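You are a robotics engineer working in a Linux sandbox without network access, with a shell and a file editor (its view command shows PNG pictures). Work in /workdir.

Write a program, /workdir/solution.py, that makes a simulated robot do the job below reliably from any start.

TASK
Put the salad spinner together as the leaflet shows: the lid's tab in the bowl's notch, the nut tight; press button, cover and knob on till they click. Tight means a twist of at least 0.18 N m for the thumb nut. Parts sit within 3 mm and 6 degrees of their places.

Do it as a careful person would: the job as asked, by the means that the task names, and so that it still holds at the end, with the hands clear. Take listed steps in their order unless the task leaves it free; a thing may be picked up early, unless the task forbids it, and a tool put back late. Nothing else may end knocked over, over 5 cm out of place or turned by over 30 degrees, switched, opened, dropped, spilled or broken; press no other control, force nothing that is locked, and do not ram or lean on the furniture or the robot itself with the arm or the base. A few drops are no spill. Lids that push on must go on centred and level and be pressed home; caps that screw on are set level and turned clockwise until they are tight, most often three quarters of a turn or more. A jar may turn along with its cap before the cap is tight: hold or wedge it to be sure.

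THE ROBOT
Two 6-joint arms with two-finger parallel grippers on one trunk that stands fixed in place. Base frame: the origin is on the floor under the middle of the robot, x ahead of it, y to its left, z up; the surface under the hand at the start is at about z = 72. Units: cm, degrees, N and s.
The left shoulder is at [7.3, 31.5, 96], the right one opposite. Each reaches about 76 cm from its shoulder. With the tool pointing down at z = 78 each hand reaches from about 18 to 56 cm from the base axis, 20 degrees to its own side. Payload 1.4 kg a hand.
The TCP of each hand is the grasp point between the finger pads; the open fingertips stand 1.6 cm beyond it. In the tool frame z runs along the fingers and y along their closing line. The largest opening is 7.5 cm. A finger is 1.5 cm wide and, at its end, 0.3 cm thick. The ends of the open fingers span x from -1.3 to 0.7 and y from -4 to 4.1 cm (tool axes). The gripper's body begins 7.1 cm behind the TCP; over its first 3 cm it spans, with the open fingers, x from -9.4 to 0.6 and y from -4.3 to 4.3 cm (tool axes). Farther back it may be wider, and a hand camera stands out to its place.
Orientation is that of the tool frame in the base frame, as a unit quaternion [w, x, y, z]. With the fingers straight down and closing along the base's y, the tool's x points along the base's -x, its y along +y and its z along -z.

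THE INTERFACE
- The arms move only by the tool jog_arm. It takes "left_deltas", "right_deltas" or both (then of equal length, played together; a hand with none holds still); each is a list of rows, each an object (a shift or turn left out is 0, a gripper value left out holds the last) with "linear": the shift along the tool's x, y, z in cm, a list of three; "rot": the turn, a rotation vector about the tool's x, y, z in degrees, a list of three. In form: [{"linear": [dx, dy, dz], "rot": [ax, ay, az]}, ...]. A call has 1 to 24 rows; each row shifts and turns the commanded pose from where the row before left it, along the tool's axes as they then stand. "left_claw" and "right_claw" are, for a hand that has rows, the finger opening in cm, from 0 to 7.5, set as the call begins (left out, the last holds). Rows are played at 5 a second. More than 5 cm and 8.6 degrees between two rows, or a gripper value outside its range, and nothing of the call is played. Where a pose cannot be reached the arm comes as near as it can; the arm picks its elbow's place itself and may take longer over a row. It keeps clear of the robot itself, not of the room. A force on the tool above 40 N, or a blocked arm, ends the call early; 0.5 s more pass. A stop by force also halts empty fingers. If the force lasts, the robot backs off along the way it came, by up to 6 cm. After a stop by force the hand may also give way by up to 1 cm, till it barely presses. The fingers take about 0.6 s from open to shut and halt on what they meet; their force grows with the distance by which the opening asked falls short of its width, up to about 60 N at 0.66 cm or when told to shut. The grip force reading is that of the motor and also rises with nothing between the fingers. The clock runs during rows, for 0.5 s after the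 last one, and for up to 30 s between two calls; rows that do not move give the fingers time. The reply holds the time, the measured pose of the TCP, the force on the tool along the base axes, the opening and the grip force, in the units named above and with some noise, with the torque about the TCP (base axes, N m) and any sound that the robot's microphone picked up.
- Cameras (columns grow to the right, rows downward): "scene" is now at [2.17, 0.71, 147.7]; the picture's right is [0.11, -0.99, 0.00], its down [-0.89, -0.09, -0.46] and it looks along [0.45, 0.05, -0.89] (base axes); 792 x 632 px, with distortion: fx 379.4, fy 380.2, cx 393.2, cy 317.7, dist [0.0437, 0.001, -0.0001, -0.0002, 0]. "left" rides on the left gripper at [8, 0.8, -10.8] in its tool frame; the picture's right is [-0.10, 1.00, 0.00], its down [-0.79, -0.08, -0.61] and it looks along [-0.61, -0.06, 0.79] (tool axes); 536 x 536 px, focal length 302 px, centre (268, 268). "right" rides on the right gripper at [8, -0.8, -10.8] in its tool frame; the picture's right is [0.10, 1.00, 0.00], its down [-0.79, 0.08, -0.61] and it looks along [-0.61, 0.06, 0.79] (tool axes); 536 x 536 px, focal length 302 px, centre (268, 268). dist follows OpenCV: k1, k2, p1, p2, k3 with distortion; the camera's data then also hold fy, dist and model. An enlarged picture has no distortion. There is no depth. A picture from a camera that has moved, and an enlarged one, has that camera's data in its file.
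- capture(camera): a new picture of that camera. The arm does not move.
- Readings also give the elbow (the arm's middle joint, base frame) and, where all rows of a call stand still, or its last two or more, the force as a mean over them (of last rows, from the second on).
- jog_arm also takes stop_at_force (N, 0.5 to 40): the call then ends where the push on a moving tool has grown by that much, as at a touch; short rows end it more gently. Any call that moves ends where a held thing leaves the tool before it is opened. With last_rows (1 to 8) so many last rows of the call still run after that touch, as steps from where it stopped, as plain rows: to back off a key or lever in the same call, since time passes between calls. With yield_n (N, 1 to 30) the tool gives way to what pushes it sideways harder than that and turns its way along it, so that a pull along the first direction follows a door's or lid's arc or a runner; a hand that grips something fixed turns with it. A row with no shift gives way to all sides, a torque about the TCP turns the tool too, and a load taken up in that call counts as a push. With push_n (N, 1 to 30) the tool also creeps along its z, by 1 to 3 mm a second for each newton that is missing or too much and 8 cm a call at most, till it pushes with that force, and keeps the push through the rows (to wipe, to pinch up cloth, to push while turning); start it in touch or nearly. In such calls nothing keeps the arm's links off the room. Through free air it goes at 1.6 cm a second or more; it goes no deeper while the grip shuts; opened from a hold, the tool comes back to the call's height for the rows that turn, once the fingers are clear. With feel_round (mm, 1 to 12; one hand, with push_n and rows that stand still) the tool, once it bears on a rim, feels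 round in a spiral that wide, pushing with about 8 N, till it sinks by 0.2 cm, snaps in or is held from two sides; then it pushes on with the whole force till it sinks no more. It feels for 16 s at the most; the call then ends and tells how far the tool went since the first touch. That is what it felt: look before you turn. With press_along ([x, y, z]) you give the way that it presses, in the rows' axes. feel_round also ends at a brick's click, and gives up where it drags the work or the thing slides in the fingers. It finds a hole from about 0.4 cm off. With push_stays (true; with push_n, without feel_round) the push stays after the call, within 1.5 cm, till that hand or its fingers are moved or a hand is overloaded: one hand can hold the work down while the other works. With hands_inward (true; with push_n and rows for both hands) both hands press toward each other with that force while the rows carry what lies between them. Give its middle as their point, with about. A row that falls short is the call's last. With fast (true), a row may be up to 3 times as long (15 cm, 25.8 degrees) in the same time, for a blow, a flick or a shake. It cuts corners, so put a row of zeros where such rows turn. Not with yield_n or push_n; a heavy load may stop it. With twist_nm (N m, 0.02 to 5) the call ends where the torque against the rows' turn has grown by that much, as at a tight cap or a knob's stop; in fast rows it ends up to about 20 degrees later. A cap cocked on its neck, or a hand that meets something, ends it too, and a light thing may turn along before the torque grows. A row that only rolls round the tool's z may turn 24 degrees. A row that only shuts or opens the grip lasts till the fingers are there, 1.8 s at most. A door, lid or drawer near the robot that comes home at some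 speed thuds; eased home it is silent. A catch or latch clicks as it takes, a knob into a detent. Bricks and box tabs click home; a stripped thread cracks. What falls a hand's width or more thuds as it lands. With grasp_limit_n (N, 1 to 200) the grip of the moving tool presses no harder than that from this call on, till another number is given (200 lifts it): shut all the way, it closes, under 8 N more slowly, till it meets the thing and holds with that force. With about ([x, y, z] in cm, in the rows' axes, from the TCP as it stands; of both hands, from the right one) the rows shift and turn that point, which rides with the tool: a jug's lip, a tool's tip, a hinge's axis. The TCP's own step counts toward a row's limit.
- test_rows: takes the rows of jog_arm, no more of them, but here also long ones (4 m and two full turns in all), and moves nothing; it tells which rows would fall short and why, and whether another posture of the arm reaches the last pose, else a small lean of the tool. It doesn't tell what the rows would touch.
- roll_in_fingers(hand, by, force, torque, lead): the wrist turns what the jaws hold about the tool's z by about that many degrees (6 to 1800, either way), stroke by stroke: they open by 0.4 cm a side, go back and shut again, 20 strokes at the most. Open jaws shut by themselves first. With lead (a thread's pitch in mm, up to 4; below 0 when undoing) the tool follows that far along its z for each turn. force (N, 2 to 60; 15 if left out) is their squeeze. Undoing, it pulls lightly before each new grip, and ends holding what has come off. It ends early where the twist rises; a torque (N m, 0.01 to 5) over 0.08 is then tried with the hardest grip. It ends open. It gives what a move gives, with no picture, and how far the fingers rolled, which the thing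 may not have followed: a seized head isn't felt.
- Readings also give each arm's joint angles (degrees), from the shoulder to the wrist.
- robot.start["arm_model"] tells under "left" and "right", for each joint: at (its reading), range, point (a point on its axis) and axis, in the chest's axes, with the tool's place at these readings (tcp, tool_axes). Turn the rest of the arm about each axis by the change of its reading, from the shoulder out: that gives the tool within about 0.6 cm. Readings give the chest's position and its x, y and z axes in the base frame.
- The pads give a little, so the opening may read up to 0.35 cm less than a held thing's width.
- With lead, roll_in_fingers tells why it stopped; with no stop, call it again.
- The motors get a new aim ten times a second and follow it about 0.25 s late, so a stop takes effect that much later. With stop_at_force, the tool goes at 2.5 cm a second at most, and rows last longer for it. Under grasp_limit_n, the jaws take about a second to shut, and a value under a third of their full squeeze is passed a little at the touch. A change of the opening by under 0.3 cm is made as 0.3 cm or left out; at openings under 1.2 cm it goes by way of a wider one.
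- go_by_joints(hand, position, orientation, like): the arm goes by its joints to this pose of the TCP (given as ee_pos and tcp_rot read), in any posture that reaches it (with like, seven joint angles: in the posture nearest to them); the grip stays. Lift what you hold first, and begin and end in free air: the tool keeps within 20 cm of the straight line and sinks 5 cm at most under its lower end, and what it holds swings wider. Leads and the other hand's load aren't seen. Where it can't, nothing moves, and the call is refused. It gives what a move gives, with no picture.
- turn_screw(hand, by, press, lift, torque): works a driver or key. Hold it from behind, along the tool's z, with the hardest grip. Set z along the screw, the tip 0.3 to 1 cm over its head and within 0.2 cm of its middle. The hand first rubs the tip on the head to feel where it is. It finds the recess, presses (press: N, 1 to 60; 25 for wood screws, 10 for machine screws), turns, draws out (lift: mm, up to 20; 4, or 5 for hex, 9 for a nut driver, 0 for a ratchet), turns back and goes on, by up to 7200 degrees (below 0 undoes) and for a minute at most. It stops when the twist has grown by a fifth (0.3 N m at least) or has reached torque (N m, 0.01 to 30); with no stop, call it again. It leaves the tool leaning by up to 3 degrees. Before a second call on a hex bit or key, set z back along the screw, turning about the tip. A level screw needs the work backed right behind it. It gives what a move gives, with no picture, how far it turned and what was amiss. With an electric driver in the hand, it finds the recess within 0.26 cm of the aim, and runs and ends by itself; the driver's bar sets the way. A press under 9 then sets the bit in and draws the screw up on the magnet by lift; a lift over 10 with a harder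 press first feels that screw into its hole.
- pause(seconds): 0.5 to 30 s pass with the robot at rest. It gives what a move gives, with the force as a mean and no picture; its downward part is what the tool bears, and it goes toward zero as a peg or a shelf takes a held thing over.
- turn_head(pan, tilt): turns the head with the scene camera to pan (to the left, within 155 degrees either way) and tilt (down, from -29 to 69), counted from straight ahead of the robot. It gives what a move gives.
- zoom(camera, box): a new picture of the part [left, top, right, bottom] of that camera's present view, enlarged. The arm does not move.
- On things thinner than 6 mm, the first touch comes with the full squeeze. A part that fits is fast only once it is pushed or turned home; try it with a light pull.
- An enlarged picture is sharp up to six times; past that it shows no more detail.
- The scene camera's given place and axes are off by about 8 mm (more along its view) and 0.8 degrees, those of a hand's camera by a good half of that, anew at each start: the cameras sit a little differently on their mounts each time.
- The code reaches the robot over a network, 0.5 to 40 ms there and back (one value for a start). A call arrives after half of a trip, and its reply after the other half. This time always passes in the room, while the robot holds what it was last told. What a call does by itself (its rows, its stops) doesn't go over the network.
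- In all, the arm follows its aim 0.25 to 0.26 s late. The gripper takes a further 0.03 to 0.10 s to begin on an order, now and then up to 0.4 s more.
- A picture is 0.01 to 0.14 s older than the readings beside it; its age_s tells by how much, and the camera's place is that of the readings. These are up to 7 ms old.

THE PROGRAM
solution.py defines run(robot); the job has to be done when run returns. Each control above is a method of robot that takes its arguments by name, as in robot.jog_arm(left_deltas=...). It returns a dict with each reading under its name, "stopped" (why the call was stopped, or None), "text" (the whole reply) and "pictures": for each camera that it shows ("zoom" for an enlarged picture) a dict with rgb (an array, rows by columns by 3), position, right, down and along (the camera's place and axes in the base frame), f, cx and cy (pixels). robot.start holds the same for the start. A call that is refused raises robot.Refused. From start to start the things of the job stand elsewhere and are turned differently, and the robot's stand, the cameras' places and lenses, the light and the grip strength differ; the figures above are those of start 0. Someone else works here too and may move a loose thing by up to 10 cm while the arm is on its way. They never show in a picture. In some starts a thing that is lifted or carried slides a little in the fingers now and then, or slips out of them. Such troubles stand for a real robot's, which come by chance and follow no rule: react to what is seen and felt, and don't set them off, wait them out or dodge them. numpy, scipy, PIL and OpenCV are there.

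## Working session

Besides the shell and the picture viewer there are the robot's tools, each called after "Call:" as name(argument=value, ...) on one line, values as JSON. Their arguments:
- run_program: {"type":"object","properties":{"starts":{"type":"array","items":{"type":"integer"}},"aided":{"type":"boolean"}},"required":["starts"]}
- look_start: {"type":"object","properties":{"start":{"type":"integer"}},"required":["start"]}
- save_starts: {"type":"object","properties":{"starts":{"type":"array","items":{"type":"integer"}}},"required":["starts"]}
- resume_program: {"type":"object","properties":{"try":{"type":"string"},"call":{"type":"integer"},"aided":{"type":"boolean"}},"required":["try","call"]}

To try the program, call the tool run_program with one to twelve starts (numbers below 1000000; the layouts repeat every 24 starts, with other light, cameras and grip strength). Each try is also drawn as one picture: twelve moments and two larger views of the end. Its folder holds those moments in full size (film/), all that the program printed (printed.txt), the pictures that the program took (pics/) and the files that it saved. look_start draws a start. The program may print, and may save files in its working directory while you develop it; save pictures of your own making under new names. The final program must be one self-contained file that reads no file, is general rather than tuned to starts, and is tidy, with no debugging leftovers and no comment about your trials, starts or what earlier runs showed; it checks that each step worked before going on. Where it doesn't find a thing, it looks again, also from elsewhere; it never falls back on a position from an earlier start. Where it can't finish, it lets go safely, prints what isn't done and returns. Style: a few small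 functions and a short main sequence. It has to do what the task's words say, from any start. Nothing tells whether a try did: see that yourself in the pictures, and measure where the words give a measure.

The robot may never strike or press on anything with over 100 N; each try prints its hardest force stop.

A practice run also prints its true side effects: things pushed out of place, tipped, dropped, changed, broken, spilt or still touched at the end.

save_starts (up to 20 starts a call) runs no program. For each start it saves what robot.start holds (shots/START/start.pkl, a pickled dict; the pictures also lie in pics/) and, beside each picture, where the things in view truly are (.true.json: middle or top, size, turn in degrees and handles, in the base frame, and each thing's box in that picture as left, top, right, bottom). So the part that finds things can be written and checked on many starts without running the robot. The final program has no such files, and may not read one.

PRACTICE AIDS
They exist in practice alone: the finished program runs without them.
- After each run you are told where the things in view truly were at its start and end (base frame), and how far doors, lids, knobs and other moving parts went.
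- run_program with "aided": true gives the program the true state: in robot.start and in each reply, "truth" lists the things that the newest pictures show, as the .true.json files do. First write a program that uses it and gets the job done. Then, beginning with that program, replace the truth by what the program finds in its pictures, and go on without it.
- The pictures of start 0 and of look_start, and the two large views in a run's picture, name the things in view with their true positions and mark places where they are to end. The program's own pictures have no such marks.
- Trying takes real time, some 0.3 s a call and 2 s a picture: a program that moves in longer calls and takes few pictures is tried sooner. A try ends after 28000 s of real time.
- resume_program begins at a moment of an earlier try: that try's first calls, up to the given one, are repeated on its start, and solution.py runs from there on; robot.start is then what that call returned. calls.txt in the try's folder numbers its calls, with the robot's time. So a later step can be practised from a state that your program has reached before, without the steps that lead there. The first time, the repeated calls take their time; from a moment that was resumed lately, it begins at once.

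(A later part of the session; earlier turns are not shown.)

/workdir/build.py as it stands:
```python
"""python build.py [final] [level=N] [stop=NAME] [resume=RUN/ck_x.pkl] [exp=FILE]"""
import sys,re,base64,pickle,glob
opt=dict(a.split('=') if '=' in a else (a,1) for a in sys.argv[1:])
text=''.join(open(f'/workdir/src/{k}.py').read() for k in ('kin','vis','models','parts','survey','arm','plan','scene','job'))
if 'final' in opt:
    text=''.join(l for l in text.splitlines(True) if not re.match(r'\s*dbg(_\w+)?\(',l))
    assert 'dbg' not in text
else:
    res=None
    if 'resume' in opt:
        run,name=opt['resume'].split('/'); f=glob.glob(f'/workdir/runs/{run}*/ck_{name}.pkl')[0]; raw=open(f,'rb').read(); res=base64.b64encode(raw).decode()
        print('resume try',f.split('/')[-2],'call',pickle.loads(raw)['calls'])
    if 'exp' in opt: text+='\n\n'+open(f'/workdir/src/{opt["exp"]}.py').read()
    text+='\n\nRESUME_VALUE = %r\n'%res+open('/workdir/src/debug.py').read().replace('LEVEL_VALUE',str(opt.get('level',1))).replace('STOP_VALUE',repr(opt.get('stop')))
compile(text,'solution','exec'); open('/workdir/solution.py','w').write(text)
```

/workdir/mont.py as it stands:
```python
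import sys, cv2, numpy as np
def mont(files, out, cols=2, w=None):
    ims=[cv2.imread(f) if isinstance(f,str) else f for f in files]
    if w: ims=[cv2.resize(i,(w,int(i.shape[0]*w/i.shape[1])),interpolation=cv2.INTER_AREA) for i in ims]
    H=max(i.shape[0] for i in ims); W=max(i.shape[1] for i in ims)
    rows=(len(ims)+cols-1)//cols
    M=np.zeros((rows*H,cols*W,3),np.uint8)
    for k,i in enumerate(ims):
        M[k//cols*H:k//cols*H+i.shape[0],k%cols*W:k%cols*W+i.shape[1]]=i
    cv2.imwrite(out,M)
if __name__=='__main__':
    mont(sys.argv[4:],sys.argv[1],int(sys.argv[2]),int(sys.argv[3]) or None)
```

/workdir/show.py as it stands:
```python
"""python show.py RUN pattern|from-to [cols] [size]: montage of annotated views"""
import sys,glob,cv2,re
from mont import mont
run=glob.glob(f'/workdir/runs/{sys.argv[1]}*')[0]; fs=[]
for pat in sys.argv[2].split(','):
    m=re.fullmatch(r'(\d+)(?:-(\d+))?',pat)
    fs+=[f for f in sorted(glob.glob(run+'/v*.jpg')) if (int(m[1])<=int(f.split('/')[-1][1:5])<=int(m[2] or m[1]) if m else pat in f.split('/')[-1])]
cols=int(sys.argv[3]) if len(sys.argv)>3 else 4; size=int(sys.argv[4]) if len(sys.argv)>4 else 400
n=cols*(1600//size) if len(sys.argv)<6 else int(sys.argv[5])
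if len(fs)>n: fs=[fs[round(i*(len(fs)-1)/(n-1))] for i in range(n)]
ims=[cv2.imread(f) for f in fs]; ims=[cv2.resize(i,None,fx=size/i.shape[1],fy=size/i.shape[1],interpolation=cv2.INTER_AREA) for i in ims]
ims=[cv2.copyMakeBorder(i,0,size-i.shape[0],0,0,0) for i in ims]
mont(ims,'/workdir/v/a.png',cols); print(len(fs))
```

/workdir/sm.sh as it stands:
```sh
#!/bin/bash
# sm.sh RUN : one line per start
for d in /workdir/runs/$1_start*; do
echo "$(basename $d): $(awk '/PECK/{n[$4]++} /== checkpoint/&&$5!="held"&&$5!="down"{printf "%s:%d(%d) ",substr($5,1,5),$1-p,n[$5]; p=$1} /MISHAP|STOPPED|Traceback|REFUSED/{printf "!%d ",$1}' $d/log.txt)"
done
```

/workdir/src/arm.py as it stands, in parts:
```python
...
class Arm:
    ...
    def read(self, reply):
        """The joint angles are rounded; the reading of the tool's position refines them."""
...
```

```bash
cd /workdir && python - <<'E'
import numpy as np
def load(d):
    g={}; exec(''.join(open(f'{d}/{k}.py').read() for k in ('kin','vis','models','parts','survey','arm','plan')),g); return g
a,b=load('src_ctx11'),load('src')
for n in a['SHAPES']: assert np.allclose(a['SHAPES'][n].points,b['SHAPES'][n].points),n
pa,pb=a['make_parts'](),b['make_parts']()
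for n in pa:
    for k,v in vars(pa[n]).items():
        w=getattr(pb[n],k)
        if k=='grips': assert all(np.allclose(x,y) for x,y in zip(v,w)),n
        elif k!='shape': assert v==w,(n,k)
x,y=a['hand_points'](3.),b['hand_points'](3.); print(np.abs(x-y).max())
print('same')
E
python build.py level=2
```

```text
5.551115123125783e-16
same
```

Call:
run_program(starts=[68,43,121,100,101,105,107,109,112,116,108,115])

```text
start 68: the program ran to its end; ended at 1168 s after 946 calls; force stops 0; side effects: none; picture: runs/058_start68/film.png
truly, at the start (base frame, cm): spinner basket middle [62.9, -29.5, 76.5], turned -93.0 degrees; drive plate middle [71.1, -52.3, 75.2], turned 148.0 degrees; spinner lid middle [64.4, 18.3, 76.0], turned -80.0 degrees; bearing bush middle [45.3, 6.4, 72.7], turned -85.0 degrees; small gear middle [49.2, 15.2, 73.6], turned -80.0 degrees; large gear middle [43.0, 20.1, 74.2], turned 89.0 degrees; crank arm middle [42.2, -39.1, 73.9], turned -121.0 degrees; brake button middle [49.8, 31.4, 74.0], turned 135.0 degrees; gear cover middle [42.0, -12.7, 73.6], turned -78.0 degrees; thumb nut middle [41.9, -52.2, 73.2], turned 113.0 degrees; crank knob middle [55.0, 35.3, 74.0], turned 162.0 degrees; spinner bowl middle [60.0, -7.0, 76.9], turned -90.0 degrees
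truly, at the end (base frame, cm): spinner basket middle [60.2, -6.5, 76.6], turned -77.0 degrees; drive plate middle [60.1, -6.5, 82.1], turned 170.0 degrees; spinner lid middle [59.9, -6.4, 84.4], turned -100.0 degrees; small gear middle [60.1, -6.5, 83.9], turned -101.0 degrees; large gear middle [59.5, -9.9, 84.8], turned 82.0 degrees; crank arm middle [59.1, -12.7, 86.8], turned -98.0 degrees; brake button middle [61.1, -0.5, 83.6], turned 109.0 degrees; gear cover middle [59.7, -8.4, 83.8], turned -99.0 degrees; thumb nut middle [59.5, -9.8, 88.1], turned 118.0 degrees; crank knob middle [55.0, 35.3, 74.0], turned 162.0 degrees
The nut: the lid is out of sight. Trying again.
While clearing the hands: the left arm stopped in row 24 (left hand): the arm was blocked; the commanded pose is now the measured one
The nut: the lid is out of sight. Trying again.
While clearing the hands: the left arm stopped in row 24 (left hand): the arm was blocked; the commanded pose is now the measured one
The nut: the lid is out of sight. Trying again.
While clearing the hands: the left arm stopped in row 24 (left hand): the arm was blocked; the commanded pose is now the measured one
The nut: the lid is out of sight. Trying again.
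The nut: the lid is out of sight. Trying again.
While clearing the hands: the left arm stopped in row 24 (left hand): the arm was blocked; the commanded pose is now the measured one
The nut: the lid is out of sight. Trying again.
While clearing the hands: the left arm stopped in row 24 (left hand): the arm was blocked; the commanded pose is now the measured one
The nut: the lid is out of sight. Trying again.
The nut: the lid is out of sight. Trying again.
While clearing the hands: the left arm stopped in row 24 (left hand): the arm was blocked; the commanded pose is now the measured one
The nut: the lid is out of sight. Trying again.
While clearing the hands: the left arm stopped in row 24 (left hand): the arm was blocked; the commanded pose is now the measured one
The nut: the lid is out of sight. Trying again.
While clearing the hands: the left arm stopped in row 24 (left hand): the arm was blocked; the commanded pose is now the measured one
Stopped: no way was found to tighten the nut
Not done: knob, tightening the nut
real time 1384 s, cpu 246 s, calls 946

start 43: the program ran to its end; ended at 1596 s after 1202 calls; force stops 0; side effects: none; picture: runs/058_start43/film.png
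truly, at the start (base frame, cm): spinner basket middle [59.4, -27.2, 76.5], turned 3.0 degrees; drive plate middle [57.0, -48.0, 75.2], turned -90.0 degrees; spinner lid middle [61.1, 14.9, 76.0], turned 4.0 degrees; bearing bush middle [36.6, 29.0, 73.1], turned -94.0 degrees; small gear middle [38.6, 11.5, 73.6], turned 47.0 degrees; large gear middle [43.3, 24.3, 74.6], turned -138.0 degrees; crank arm middle [40.8, -40.7, 74.1], turned 67.0 degrees; brake button middle [41.4, 37.4, 73.2], turned -48.0 degrees; gear cover middle [36.0, -24.3, 74.2], turned -107.0 degrees; thumb nut middle [37.0, -53.5, 73.3], turned 145.0 degrees; crank knob middle [57.6, 32.2, 74.0], turned 153.0 degrees; right drying board middle [52.5, -38.0, 72.4], turned -90.0 degrees; left drying board middle [52.5, 20.5, 72.4], turned -90.0 degrees
truly, at the end (base frame, cm): spinner basket middle [54.5, -7.0, 76.6], turned 7.0 degrees; spinner lid middle [54.3, -6.9, 84.4], turned -104.0 degrees; bearing bush middle [54.5, -6.9, 82.3], turned -139.0 degrees; small gear middle [54.5, -7.0, 83.9], turned 52.0 degrees; large gear middle [53.7, -10.4, 84.8], turned 161.0 degrees; crank arm middle [52.9, -12.8, 87.0], turned -109.0 degrees; brake button middle [55.9, -1.1, 83.5], turned 165.0 degrees; gear cover middle [54.0, -8.9, 83.8], turned -104.0 degrees; thumb nut middle [53.7, -10.3, 87.3], turned 158.0 degrees; crank knob middle [51.9, -15.6, 88.3], turned 174.0 degrees
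The nut: the right arm stopped in row 14 (right hand): the held thing left the tool; the commanded pose is now the measured one. Trying again.
The spinner is together.
real time 2323 s, cpu 220 s, calls 1202

start 121: the program ran to its end; ended at 1368 s after 1021 calls; force stops 0; side effects: none; picture: runs/058_start121/film.png
truly, at the start (base frame, cm): spinner basket middle [55.0, -19.8, 76.5], turned -90.0 degrees; drive plate middle [61.4, -40.7, 75.2], turned 12.0 degrees; spinner lid middle [56.0, 27.3, 76.0], turned -91.0 degrees; bearing bush middle [40.0, 21.3, 73.5], turned 5.0 degrees; small gear middle [39.4, 28.9, 73.6], turned 3.0 degrees; large gear middle [37.4, 36.5, 74.6], turned 102.0 degrees; crank arm middle [38.7, -26.1, 74.1], turned 97.0 degrees; brake button middle [40.1, 47.1, 74.0], turned 83.0 degrees; gear cover middle [35.4, -2.0, 73.6], turned -58.0 degrees; thumb nut middle [36.6, -39.2, 73.5], turned 119.0 degrees; crank knob middle [63.5, 40.7, 74.0], turned 8.0 degrees; left drying board middle [51.8, 32.4, 72.4], turned -91.0 degrees; spinner bowl middle [55.0, 3.0, 76.9], turned -90.0 degrees; right drying board middle [50.6, -29.8, 72.4], turned -90.0 degrees
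truly, at the end (base frame, cm): spinner basket middle [54.6, 2.8, 76.6], turned -62.0 degrees; spinner lid middle [54.4, 2.8, 84.4], turned -90.0 degrees; bearing bush middle [54.5, 2.8, 82.3], turned -34.0 degrees; small gear middle [54.5, 2.8, 83.9], turned -32.0 degrees; large gear middle [54.7, -0.7, 84.8], turned 96.0 degrees; crank arm middle [55.1, -3.3, 87.0], turned -80.0 degrees; brake button middle [54.6, 8.8, 83.5], turned 25.0 degrees; gear cover middle [54.6, 0.7, 83.8], turned -90.0 degrees; thumb nut middle [54.6, -0.7, 87.3], turned 149.0 degrees; crank knob middle [55.6, -6.1, 88.3], turned -88.0 degrees
The spinner is together.
real time 2046 s, cpu 206 s, calls 1021

start 100: the program ran to its end; ended at 1411 s after 1104 calls; force stops 0; side effects: none; picture: runs/058_start100/film.png
truly, at the start (base frame, cm): spinner basket middle [58.4, -29.1, 76.5], turned -92.0 degrees; drive plate middle [61.3, -51.0, 75.2], turned 43.0 degrees; spinner lid middle [57.1, 18.5, 76.0], turned -83.0 degrees; bearing bush middle [40.5, 11.3, 73.5], turned -11.0 degrees; small gear middle [38.9, 30.7, 73.6], turned 14.0 degrees; large gear middle [38.7, 21.7, 74.6], turned -100.0 degrees; crank arm middle [38.0, -33.9, 73.8], turned -88.0 degrees; brake button middle [46.0, 33.9, 74.0], turned 62.0 degrees; gear cover middle [43.0, -23.2, 74.4], turned -6.0 degrees; thumb nut middle [36.8, -56.2, 72.7], turned -163.0 degrees; crank knob middle [55.9, 37.3, 74.0], turned 167.0 degrees; left drying board middle [52.2, 22.9, 72.4], turned -83.0 degrees; spinner bowl middle [55.0, -7.0, 76.9], turned -90.0 degrees; right drying board middle [53.5, -38.9, 72.4], turned -92.0 degrees
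truly, at the end (base frame, cm): spinner basket middle [54.4, -7.3, 76.6], turned -73.0 degrees; spinner lid middle [54.2, -7.4, 84.4], turned -94.0 degrees; bearing bush middle [54.4, -7.4, 82.3], turned -15.0 degrees; small gear middle [54.3, -7.4, 83.9], turned -12.0 degrees; large gear middle [54.2, -10.9, 84.8], turned -176.0 degrees; crank arm middle [54.6, -13.5, 87.0], turned -82.0 degrees; brake button middle [54.8, -1.5, 83.5], turned 15.0 degrees; gear cover middle [54.2, -9.5, 83.8], turned -94.0 degrees; thumb nut middle [54.1, -10.9, 87.3], turned -111.0 degrees; crank knob middle [55.0, -16.4, 88.3], turned -173.0 degrees; right drying board middle [53.5, -38.9, 72.4], turned -92.0 degrees
The lid: it has slipped. Trying again.
The spinner is together.
real time 2153 s, cpu 203 s, calls 1104

start 101: the program ran to its end; ended at 1688 s after 1363 calls; force stops 0; side effects: none; picture: runs/058_start101/film.png
truly, at the start (base frame, cm): spinner basket middle [57.0, -18.0, 76.5], turned -90.0 degrees; drive plate middle [55.4, -42.8, 75.2], turned 14.0 degrees; spinner lid middle [56.8, 25.5, 76.0], turned -90.0 degrees; bearing bush middle [37.0, 25.0, 73.2], turned -50.0 degrees; small gear middle [40.2, 46.6, 73.3], turned -159.0 degrees; large gear middle [36.5, 36.7, 74.3], turned -46.0 degrees; crank arm middle [37.0, -44.4, 73.9], turned 75.0 degrees; brake button middle [57.5, 48.5, 73.2], turned 22.0 degrees; gear cover middle [37.4, 2.7, 73.6], turned -53.0 degrees; thumb nut middle [41.2, -30.9, 73.5], turned -124.0 degrees; left drying board middle [52.5, 30.5, 72.4], turned -90.0 degrees; right drying board middle [52.5, -28.0, 72.4], turned -90.0 degrees; spinner bowl middle [55.0, 3.0, 76.9], turned -90.0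 degrees
truly, at the end (base frame, cm): spinner basket middle [54.7, 2.8, 76.6], turned -63.0 degrees; spinner lid middle [54.5, 2.7, 84.4], turned -92.0 degrees; bearing bush middle [54.7, 2.7, 82.3], turned -51.0 degrees; small gear middle [54.7, 2.7, 83.9], turned 66.0 degrees; large gear middle [54.6, -0.8, 84.8], turned -97.0 degrees; crank arm middle [54.3, -3.3, 87.0], turned -98.0 degrees; brake button middle [54.9, 8.7, 83.5], turned -21.0 degrees; gear cover middle [54.6, 0.7, 83.8], turned -92.0 degrees; thumb nut middle [54.6, -0.7, 87.3], turned -123.0 degrees; crank knob middle [53.9, -6.2, 88.3], turned 114.0 degrees
The crank: the right arm stopped in row 15 (right hand): the held thing left the tool; the commanded pose is now the measured one. Trying again.
The knob: the left arm stopped in row 7 (left hand): the held thing left the tool; the commanded pose is now the measured one. Trying again.
The knob: the fingers missed it. Trying again.
The spinner is together.
real time 2339 s, cpu 244 s, calls 1363

start 105: the program ran to its end; ended at 1431 s after 1140 calls; force stops 0; side effects: none; picture: runs/058_start105/film.png
truly, at the start (base frame, cm): spinner basket middle [60.4, -14.8, 76.5], turned -91.0 degrees; drive plate middle [63.3, -37.0, 75.2], turned 72.0 degrees; spinner lid middle [57.4, 30.5, 76.0], turned -87.0 degrees; bearing bush middle [39.1, 23.3, 73.5], turned -177.0 degrees; small gear middle [44.1, 51.0, 73.3], turned -127.0 degrees; large gear middle [36.9, 46.4, 74.4], turned -20.0 degrees; crank arm middle [38.7, -41.0, 74.1], turned 64.0 degrees; brake button middle [43.7, 29.3, 74.0], turned 161.0 degrees; gear cover middle [37.6, 12.6, 73.6], turned -73.0 degrees; thumb nut middle [41.5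, -33.1, 73.5], turned -89.0 degrees; crank knob middle [56.1, 46.1, 74.0], turned 90.0 degrees; left drying board middle [52.9, 35.3, 72.4], turned -87.0 degrees; spinner bowl middle [55.0, 8.0, 76.9], turned -90.0 degrees; right drying board middle [52.1, -24.4, 72.4], turned -89.0 degrees
truly, at the end (base frame, cm): spinner basket middle [55.1, 8.0, 76.6], turned -74.0 degrees; drive plate middle [55.2, 8.0, 82.1], turned 120.0 degrees; spinner lid middle [54.9, 7.9, 84.4], turned -90.0 degrees; bearing bush middle [55.1, 8.0, 82.3], turned 108.0 degrees; small gear middle [55.2, 8.0, 83.9], turned 128.0 degrees; large gear middle [55.1, 4.5, 84.8], turned -97.0 degrees; crank arm middle [54.7, 1.9, 87.0], turned -100.0 degrees; brake button middle [55.1, 13.9, 83.5], turned 149.0 degrees; gear cover middle [55.1, 5.9, 83.8], turned -90.0 degrees; thumb nut middle [55.1, 4.5, 87.3], turned -63.0 degrees; crank knob middle [54.1, -0.9, 88.3], turned 128.0 degrees
The bush: it is not where it was. Trying again.
The spinner is together.
real time 2242 s, cpu 217 s, calls 1140

start 107: the program ran to its end; ended at 1455 s after 1082 calls; force stops 0; side effects: none; picture: runs/058_start107/film.png
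truly, at the start (base frame, cm): spinner basket middle [59.7, -25.4, 76.5], turned 95.0 degrees; drive plate middle [64.4, -46.1, 75.2], turned -162.0 degrees; spinner lid middle [58.5, 20.3, 76.0], turned -88.0 degrees; bearing bush middle [37.0, 13.6, 72.7], turned -71.0 degrees; small gear middle [41.1, 18.8, 73.6], turned 97.0 degrees; large gear middle [42.7, 27.2, 74.6], turned -88.0 degrees; crank arm middle [36.9, -33.5, 74.1], turned 69.0 degrees; brake button middle [43.9, 37.5, 74.0], turned -119.0 degrees; gear cover middle [39.5, -21.0, 74.4], turned 126.0 degrees; thumb nut middle [38.5, -50.1, 73.5], turned -105.0 degrees; crank knob middle [56.0, 39.7, 73.9], turned -145.0 degrees; spinner bowl middle [55.0, -2.0, 76.9], turned -90.0 degrees; left drying board middle [54.0, 25.1, 72.4], turned -88.0 degrees; right drying board middle [51.7, -35.5, 72.4], turned -89.0 degrees
truly, at the end (base frame, cm): spinner basket middle [54.8, -2.3, 76.6], turned 109.0 degrees; drive plate middle [54.7, -2.3, 82.1], turned -90.0 degrees; spinner lid middle [54.5, -2.3, 84.4], turned -92.0 degrees; bearing bush middle [54.7, -2.3, 82.3], turned -89.0 degrees; small gear middle [54.7, -2.3, 83.9], turned 82.0 degrees; large gear middle [54.7, -5.8, 84.8], turned -86.0 degrees; crank arm middle [55.0, -8.4, 87.0], turned -83.0 degrees; brake button middle [55.0, 3.7, 83.5], turned -166.0 degrees; gear cover middle [54.7, -4.4, 83.8], turned -92.0 degrees; thumb nut middle [54.6, -5.8, 87.3], turned -62.0 degrees; crank knob middle [55.3, -11.3, 88.3], turned 158.0 degrees; right drying board middle [51.7, -35.5, 72.4], turned -89.0 degrees
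The drive plate: it lies otherwise than it seemed. Trying again.
The drive plate: it lies otherwise than it seemed. Trying again.
The spinner is together.
real time 2197 s, cpu 210 s, calls 1082

start 109: the program ran to its end; ended at 1468 s after 1132 calls; force stops 0; side effects: none; picture: runs/058_start109/film.png
truly, at the start (base frame, cm): spinner basket middle [60.2, -22.7, 76.5], turned -80.0 degrees; drive plate middle [65.5, -47.5, 75.2], turned 130.0 degrees; spinner lid middle [56.8, 20.5, 76.0], turned -90.0 degrees; bearing bush middle [41.3, 13.0, 73.5], turned -90.0 degrees; small gear middle [45.6, 33.5, 73.6], turned -163.0 degrees; large gear middle [43.6, 42.2, 74.3], turned -13.0 degrees; crank arm middle [39.8, -31.3, 74.1], turned 16.0 degrees; brake button middle [43.7, 26.7, 74.0], turned 21.0 degrees; gear cover middle [34.9, -18.1, 74.2], turned 117.0 degrees; thumb nut middle [38.0, -51.8, 73.3], turned -113.0 degrees; crank knob middle [54.0, 43.2, 73.2], turned 65.0 degrees; right drying board middle [52.5, -33.8, 72.4], turned -87.0 degrees; left drying board middle [52.5, 25.5, 72.4], turned -90.0 degrees; spinner bowl middle [55.0, -2.0, 76.9], turned -90.0 degrees
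truly, at the end (base frame, cm): spinner basket middle [54.4, -2.6, 76.6], turned -56.0 degrees; drive plate middle [54.4, -2.5, 82.1], turned 178.0 degrees; spinner lid middle [54.2, -2.5, 84.4], turned -92.0 degrees; bearing bush middle [54.4, -2.5, 82.3], turned -103.0 degrees; small gear middle [54.4, -2.5, 83.9], turned -175.0 degrees; large gear middle [54.3, -6.0, 84.8], turned -96.0 degrees; crank arm middle [53.9, -8.6, 87.0], turned -99.0 degrees; brake button middle [54.6, 3.5, 83.5], turned 2.0 degrees; gear cover middle [54.3, -4.5, 83.8], turned -92.0 degrees; thumb nut middle [54.2, -5.9, 87.3], turned -111.0 degrees; crank knob middle [53.4, -11.4, 88.3], turned 2.0 degrees
The spinner is together.
real time 2152 s, cpu 210 s, calls 1132

start 112: the program ran to its end; ended at 1389 s after 1054 calls; force stops 0; side effects: none; picture: runs/058_start112/film.png
truly, at the start (base frame, cm): spinner basket middle [59.4, -21.4, 76.5], turned 8.0 degrees; drive plate middle [53.6, -41.7, 75.2], turned 85.0 degrees; spinner lid middle [55.9, 28.7, 76.0], turned -89.0 degrees; bearing bush middle [39.8, 25.0, 73.5], turned -81.0 degrees; small gear middle [37.6, 31.2, 73.6], turned 8.0 degrees; large gear middle [38.4, 37.4, 74.6], turned 43.0 degrees; crank arm middle [39.4, -23.9, 74.1], turned -172.0 degrees; brake button middle [36.8, 47.0, 74.0], turned 89.0 degrees; gear cover middle [37.7, -9.0, 74.1], turned 6.0 degrees; thumb nut middle [38.0, -38.5, 73.5], turned 55.0 degrees; crank knob middle [53.1, 47.0, 74.0], turned 34.0 degrees; left drying board middle [51.5, 33.7, 72.4], turned -89.0 degrees; right drying board middle [51.4, -29.6, 72.4], turned -89.0 degrees; spinner bowl middle [55.0, 3.0, 76.9], turned -90.0 degrees
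truly, at the end (base frame, cm): spinner basket middle [54.5, 2.7, 76.6], turned 33.0 degrees; spinner lid middle [54.2, 2.7, 84.4], turned -91.0 degrees; bearing bush middle [54.4, 2.7, 82.3], turned -102.0 degrees; small gear middle [54.5, 2.7, 83.9], turned -52.0 degrees; large gear middle [54.4, -0.8, 84.8], turned -9.0 degrees; crank arm middle [53.9, -3.3, 87.0], turned -101.0 degrees; brake button middle [54.5, 8.7, 83.5], turned 30.0 degrees; gear cover middle [54.4, 0.6, 83.8], turned -90.0 degrees; thumb nut middle [54.4, -0.8, 87.3], turned 82.0 degrees; crank knob middle [53.3, -6.2, 88.3], turned -58.0 degrees; left drying board middle [51.5, 33.7, 72.4], turned -89.0 degrees
The spinner is together.
real time 2041 s, cpu 201 s, calls 1054

start 116: the program ran to its end; ended at 1529 s after 1234 calls; force stops 0; side effects: none; picture: runs/058_start116/film.png
truly, at the start (base frame, cm): spinner basket middle [62.9, -29.5, 76.5], turned -93.0 degrees; drive plate middle [71.1, -52.3, 75.2], turned 148.0 degrees; spinner lid middle [64.4, 18.3, 76.0], turned -80.0 degrees; bearing bush middle [45.3, 6.4, 72.7], turned -85.0 degrees; small gear middle [49.2, 15.2, 73.6], turned -80.0 degrees; large gear middle [43.0, 20.1, 74.2], turned 89.0 degrees; crank arm middle [42.2, -39.1, 73.9], turned -121.0 degrees; brake button middle [49.8, 31.4, 74.0], turned 135.0 degrees; gear cover middle [42.0, -12.7, 73.6], turned -78.0 degrees; thumb nut middle [41.9, -52.2, 73.2], turned 113.0 degrees; crank knob middle [55.0, 35.3, 74.0], turned 162.0 degrees; spinner bowl middle [60.0, -7.0, 76.9], turned -90.0 degrees
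truly, at the end (base frame, cm): spinner basket middle [60.2, -6.6, 76.6], turned -74.0 degrees; drive plate middle [60.2, -6.6, 82.1], turned 172.0 degrees; spinner lid middle [60.0, -6.7, 84.4], turned -99.0 degrees; small gear middle [60.2, -6.7, 83.9], turned -99.0 degrees; large gear middle [59.6, -10.2, 84.8], turned 82.0 degrees; crank arm middle [59.3, -13.0, 86.8], turned -98.0 degrees; brake button middle [61.2, -0.8, 83.6], turned 141.0 degrees; gear cover middle [59.9, -8.7, 83.8], turned -99.0 degrees; thumb nut middle [59.7, -10.1, 88.1], turned 139.0 degrees; crank knob middle [55.1, 35.3, 74.0], turned 163.0 degrees
The bush: it does not sit right. Trying again.
The bush: it does not sit right. Trying again.
The button: the left arm stopped (left hand): the arm was blocked (hand on something outside); the commanded pose is now the measured one. Trying again.
The button: the left arm stopped (left hand): the arm was blocked (hand on something outside); the commanded pose is now the measured one. Trying again.
The cover: it lies otherwise than it seemed. Trying again.
The cover: it lies otherwise than it seemed. Trying again.
The nut: the lid is out of sight. Trying again.
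While clearing the hands: the left arm stopped in row 24 (left hand): the arm was blocked; the commanded pose is now the measured one
The nut: the lid is out of sight. Trying again.
While clearing the hands: the left arm stopped in row 24 (left hand): the arm was blocked; the commanded pose is now the measured one
The nut: the lid is out of sight. Trying again.
While clearing the hands: the left arm stopped in row 24 (left hand): the arm was blocked; the commanded pose is now the measured one
The nut: the lid is out of sight. Trying again.
While clearing the hands: the left arm stopped in row 24 (left hand): the arm was blocked; the commanded pose is now the measured one
The nut: the lid is out of sight. Trying again.
While clearing the hands: the left arm stopped in row 24 (left hand): the arm was blocked; the commanded pose is now the measured one
The nut: the lid is out of sight. Trying again.
While clearing the hands: the left arm stopped in row 24 (left hand): the arm was blocked; the commanded pose is now the measured one
The nut: the lid is out of sight. Trying again.
While clearing the hands: the left arm stopped in row 24 (left hand): the arm was blocked; the commanded pose is now the measured one
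The nut: the lid is out of sight. Trying again.
The nut: the lid is out of sight. Trying again.
While clearing the hands: the left arm stopped in row 24 (left hand): the arm was blocked; the commanded pose is now the measured one
The nut: the lid is out of sight. Trying again.
While clearing the hands: the left arm stopped in row 24 (left hand): the arm was blocked; the commanded pose is now the measured one
Stopped: no way was found to tighten the nut
Not done: knob, tightening the nut
real time 1667 s, cpu 304 s, calls 1234

start 108: the program ran to its end; ended at 1725 s after 1271 calls; force stops 0; side effects: none; picture: runs/058_start108/film.png
truly, at the start (base frame, cm): spinner basket middle [57.0, -13.0, 76.5], turned -90.0 degrees; drive plate middle [60.1, -34.6, 75.2], turned -13.0 degrees; spinner lid middle [58.5, 32.8, 76.0], turned -86.0 degrees; bearing bush middle [38.4, 27.6, 72.8], turned -114.0 degrees; small gear middle [41.8, 54.3, 73.2], turned 0.0 degrees; large gear middle [49.3, 47.9, 74.6], turned -3.0 degrees; crank arm middle [41.8, -41.1, 74.1], turned 80.0 degrees; brake button middle [43.4, 33.7, 74.0], turned 166.0 degrees; gear cover middle [36.0, 5.4, 73.6], turned 72.0 degrees; thumb nut middle [38.8, -29.6, 73.5], turned -36.0 degrees; crank knob middle [55.8, 51.0, 74.0], turned 43.0 degrees; left drying board middle [53.9, 37.5, 72.4], turned -86.0 degrees; spinner bowl middle [55.0, 8.0, 76.9], turned -90.0 degrees; right drying board middle [52.5, -23.0, 72.4], turned -90.0 degrees
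truly, at the end (base frame, cm): spinner basket middle [54.7, 7.8, 76.6], turned -77.0 degrees; spinner lid middle [54.5, 7.7, 84.4], turned -90.0 degrees; bearing bush middle [54.7, 7.7, 82.3], turned -158.0 degrees; small gear middle [54.7, 7.8, 83.9], turned 107.0 degrees; large gear middle [54.8, 4.3, 84.8], turned -78.0 degrees; crank arm middle [55.5, 1.8, 87.0], turned -76.0 degrees; brake button middle [54.7, 13.7, 83.5], turned 141.0 degrees; gear cover middle [54.7, 5.7, 83.8], turned -89.0 degrees; thumb nut middle [54.7, 4.3, 87.3], turned -23.0 degrees; crank knob middle [56.2, -1.0, 88.3], turned 73.0 degrees
The small gear: the fingers missed it. Trying again.
The small gear: the fingers missed it. Trying again.
The crank: the left arm cannot reach there. Trying again.
The knob: the left arm stopped (left hand): the held thing left the tool; the commanded pose is now the measured one. Trying again.
The spinner is together.
real time 2371 s, cpu 250 s, calls 1271

start 115: the program ran to its end; ended at 1539 s after 1175 calls; force stops 0; side effects: none; picture: runs/058_start115/film.png
truly, at the start (base frame, cm): spinner basket middle [59.4, -27.2, 76.5], turned 3.0 degrees; drive plate middle [57.0, -48.0, 75.2], turned -90.0 degrees; spinner lid middle [61.1, 14.9, 76.0], turned 4.0 degrees; bearing bush middle [36.6, 29.0, 73.1], turned -94.0 degrees; small gear middle [38.6, 11.5, 73.6], turned 47.0 degrees; large gear middle [43.3, 24.3, 74.6], turned -138.0 degrees; crank arm middle [40.8, -40.7, 74.1], turned 67.0 degrees; brake button middle [41.4, 37.5, 73.2], turned -48.0 degrees; gear cover middle [36.0, -24.3, 74.2], turned -107.0 degrees; thumb nut middle [37.0, -53.5, 73.3], turned 145.0 degrees; crank knob middle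 [57.6, 32.2, 74.0], turned 153.0 degrees; spinner bowl middle [55.0, -7.0, 76.9], turned -90.0 degrees; left drying board middle [52.5, 20.5, 72.4], turned -90.0 degrees; right drying board middle [52.5, -38.0, 72.4], turned -90.0 degrees
truly, at the end (base frame, cm): spinner basket middle [54.6, -6.9, 76.6], turned 15.0 degrees; spinner lid middle [54.4, -6.9, 84.4], turned -102.0 degrees; bearing bush middle [54.5, -6.9, 82.3], turned -113.0 degrees; small gear middle [54.6, -6.9, 83.9], turned 43.0 degrees; large gear middle [54.0, -10.4, 84.8], turned 175.0 degrees; crank arm middle [53.9, -13.0, 87.0], turned -92.0 degrees; brake button middle [55.8, -1.1, 83.5], turned 164.0 degrees; gear cover middle [54.2, -9.0, 83.8], turned -101.0 degrees; thumb nut middle [53.9, -10.3, 87.3], turned 163.0 degrees; crank knob middle [53.8, -15.9, 88.3], turned -179.0 degrees
The crank: it is not where it was. Trying again.
The spinner is together.
real time 2229 s, cpu 221 s, calls 1175
```

```bash
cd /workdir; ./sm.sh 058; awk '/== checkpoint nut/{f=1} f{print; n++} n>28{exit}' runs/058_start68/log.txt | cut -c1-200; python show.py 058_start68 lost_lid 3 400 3
```

```text
058_start100: surve:66(0) baske:51(2) drive:58(2) !198 lid:101(2) bush:56(2) small:43(1) large:61(2) butto:48(1) cover:144(7) crank:57(2) nut:46(1) tight:282(0) knob:91(1) 
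058_start101: surve:64(0) baske:53(2) drive:64(4) lid:178(8) bush:93(2) small:64(2) large:56(2) butto:51(1) cover:79(4) !724 crank:140(2) nut:47(1) tight:291(0) !1204 !1235 knob:183(1) 
058_start105: surve:64(0) baske:56(2) drive:52(2) lid:57(2) !239 bush:72(2) small:44(1) large:63(2) butto:49(1) cover:85(4) crank:97(2) nut:47(1) tight:365(0) knob:89(1) 
058_start107: surve:67(0) baske:53(2) !134 !143 drive:78(2) lid:55(2) bush:49(2) small:45(1) large:59(2) butto:50(1) cover:101(6) crank:95(2) nut:50(1) tight:284(0) knob:96(1) 
058_start108: surve:64(0) baske:53(2) drive:55(2) lid:55(2) bush:56(2) !342 !370 small:175(1) large:57(2) butto:47(1) cover:115(4) !734 crank:124(2) nut:49(1) tight:299(0) !1175 knob:122(1) 
058_start109: surve:65(0) baske:51(2) drive:58(2) lid:50(2) bush:54(2) small:47(1) large:54(2) butto:48(1) cover:113(4) crank:112(2) nut:87(1) tight:299(0) knob:94(1) 
058_start112: surve:64(0) baske:51(2) drive:53(2) lid:53(2) bush:51(2) small:52(1) large:64(2) butto:50(1) cover:79(4) crank:66(2) nut:49(1) tight:294(0) knob:128(1) 
058_start115: surve:67(0) baske:46(2) drive:50(2) lid:51(2) bush:125(2) small:47(1) large:80(3) butto:48(1) cover:87(4) !649 crank:104(2) nut:84(1) tight:297(0) knob:89(1) 
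058_start116: surve:68(0) baske:68(3) drive:56(2) lid:61(2) !346 !413 bush:241(6) small:60(1) large:59(2) !659 !723 butto:178(3) !844 !855 cover:161(4) crank:54(2) nut:98(1) !1110 !1115 !1123 !1128 !1136 !1141 !1149 !1154 !1162 !1167 !1175 !1180 !1188 !1193 !1201 !1214 !1219 !1227 !1232 !1234 
058_start121: surve:69(0) baske:53(2) drive:55(2) lid:49(2) bush:58(2) small:46(1) large:52(2) butto:51(1) cover:78(4) crank:92(2) nut:49(1) tight:278(0) knob:91(1) 
058_start43: surve:66(0) baske:50(2) drive:51(2) lid:49(2) bush:123(2) small:43(1) large:71(3) butto:52(1) cover:97(5) crank:97(2) !720 nut:118(1) tight:291(0) knob:94(1) 
058_start68: surve:66(0) baske:48(2) drive:59(2) lid:54(2) bush:87(2) small:51(1) large:56(2) butto:50(1) cover:207(10) crank:54(2) nut:84(1) !822 !827 !835 !840 !848 !853 !861 !874 !879 !887 !892 !900 !913 !918 !926 !931 !939 !944 !946 
 816  884 == checkpoint nut real 1209 cpu 183
 817  884   track lid 0.81 [-0.01  0.02 -0.    0.02 -0.06  0.22]
 817  884   crank 0.86 (59.15 -9.99 86.29 t14.0 y-97.7) [ 0.1   0.51 14.05]
 822  898   lid 0.25 [-0.7  -2.42 -1.82  1.51  1.1  -8.42]
 822  898   MISHAP nut the lid is out of sight
 825  903       step [ 0.   -1.35  0.    0.67  0.    0.39] went [-0.03 -2.64 -0.72  0.31 -0.01  0.4 ] lag [ 0.05 -1.7   0.26  1.03  0.02  0.78]
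 826  904       step [0.   0.25 0.   1.27 0.21 0.61] went [0.06 1.62 0.02 2.32 0.19 0.4 ] lag [-0.04  0.64 -0.47 -0.39  0.92  1.  ]
 827  910    REPLY jog_arm ['stopped in row 24 (left hand): the arm was blocked; the commanded pose is now the measured one']
 827  910   MISHAP clearing the left arm stopped in row 24 (left hand): the arm was blocked; the commanded pose is now the measured one
 830  912   track lid 0.82 [-0.    0.   -0.    0.17 -0.06  0.1 ]
 830  912   crank 0.86 (59.18 -10.00 86.26 t13.9 y-97.9) [ 0.09  0.47 13.89]
 835  927   lid 0.23 [-2.05  0.29 -1.16  2.04  1.31  7.93]
 835  927   MISHAP nut the lid is out of sight
 838  932       step [ 0.   -1.33  0.    0.53  0.    0.45] went [ 0.03 -2.95  0.53  0.11 -0.08  0.3 ] lag [-0.02 -1.39 -1.2   0.81  0.09  1.  ]
 839  932       step [0.   0.   0.   0.51 0.   0.7 ] went [ 0.07  0.93  1.85  1.37 -0.02  0.7 ] lag [-0.05 -1.46 -2.53 -0.47  0.02  0.85]
 840  938    REPLY jog_arm ['stopped in row 24 (left hand): the arm was blocked; the commanded pose is now the measured one']
 840  938   MISHAP clearing the left arm stopped in row 24 (left hand): the arm was blocked; the commanded pose is now the measured one
 843  941   track lid 0.81 [-0.   -0.   -0.    0.   -0.05 -0.09]
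 843  941   crank 0.86 (59.15 -9.99 86.28 t14.2 y-97.6) [ 0.1   0.5  14.17]
 848  955   lid 0.25 [-1.44 -1.59 -1.02  2.66 -1.03  8.06]
 848  955   MISHAP nut the lid is out of sight
 851  960       step [ 0.   -1.35  0.    0.64  0.    0.4 ] went [-0.02 -1.92 -1.8   1.22  0.01  0.5 ] lag [ 0.03 -2.44  1.07  0.6   0.01  0.77]
 852  961       step [0.   0.   0.   0.97 0.23 0.5 ] went [ 0.03  0.83 -2.4   3.18  0.29  0.4 ] lag [-0.03 -1.18  1.66 -1.03  0.89  0.97]
 853  967    REPLY jog_arm ['stopped in row 24 (left hand): the arm was blocked; the commanded pose is now the measured one']
 853  967   MISHAP clearing the left arm stopped in row 24 (left hand): the arm was blocked; the commanded pose is now the measured one
 856  970   track lid 0.81 [ 0.   -0.   -0.    0.01 -0.05 -0.01]
 856  970   crank 0.87 (59.15 -9.99 86.28 t14.1 y-97.6) [ 0.1   0.5  14.15]
 861  984   lid 0.19 [ 0.29 -1.44 -3.26  1.68 -0.24  7.45]
 861  984   MISHAP nut the lid is out of sight
3
```

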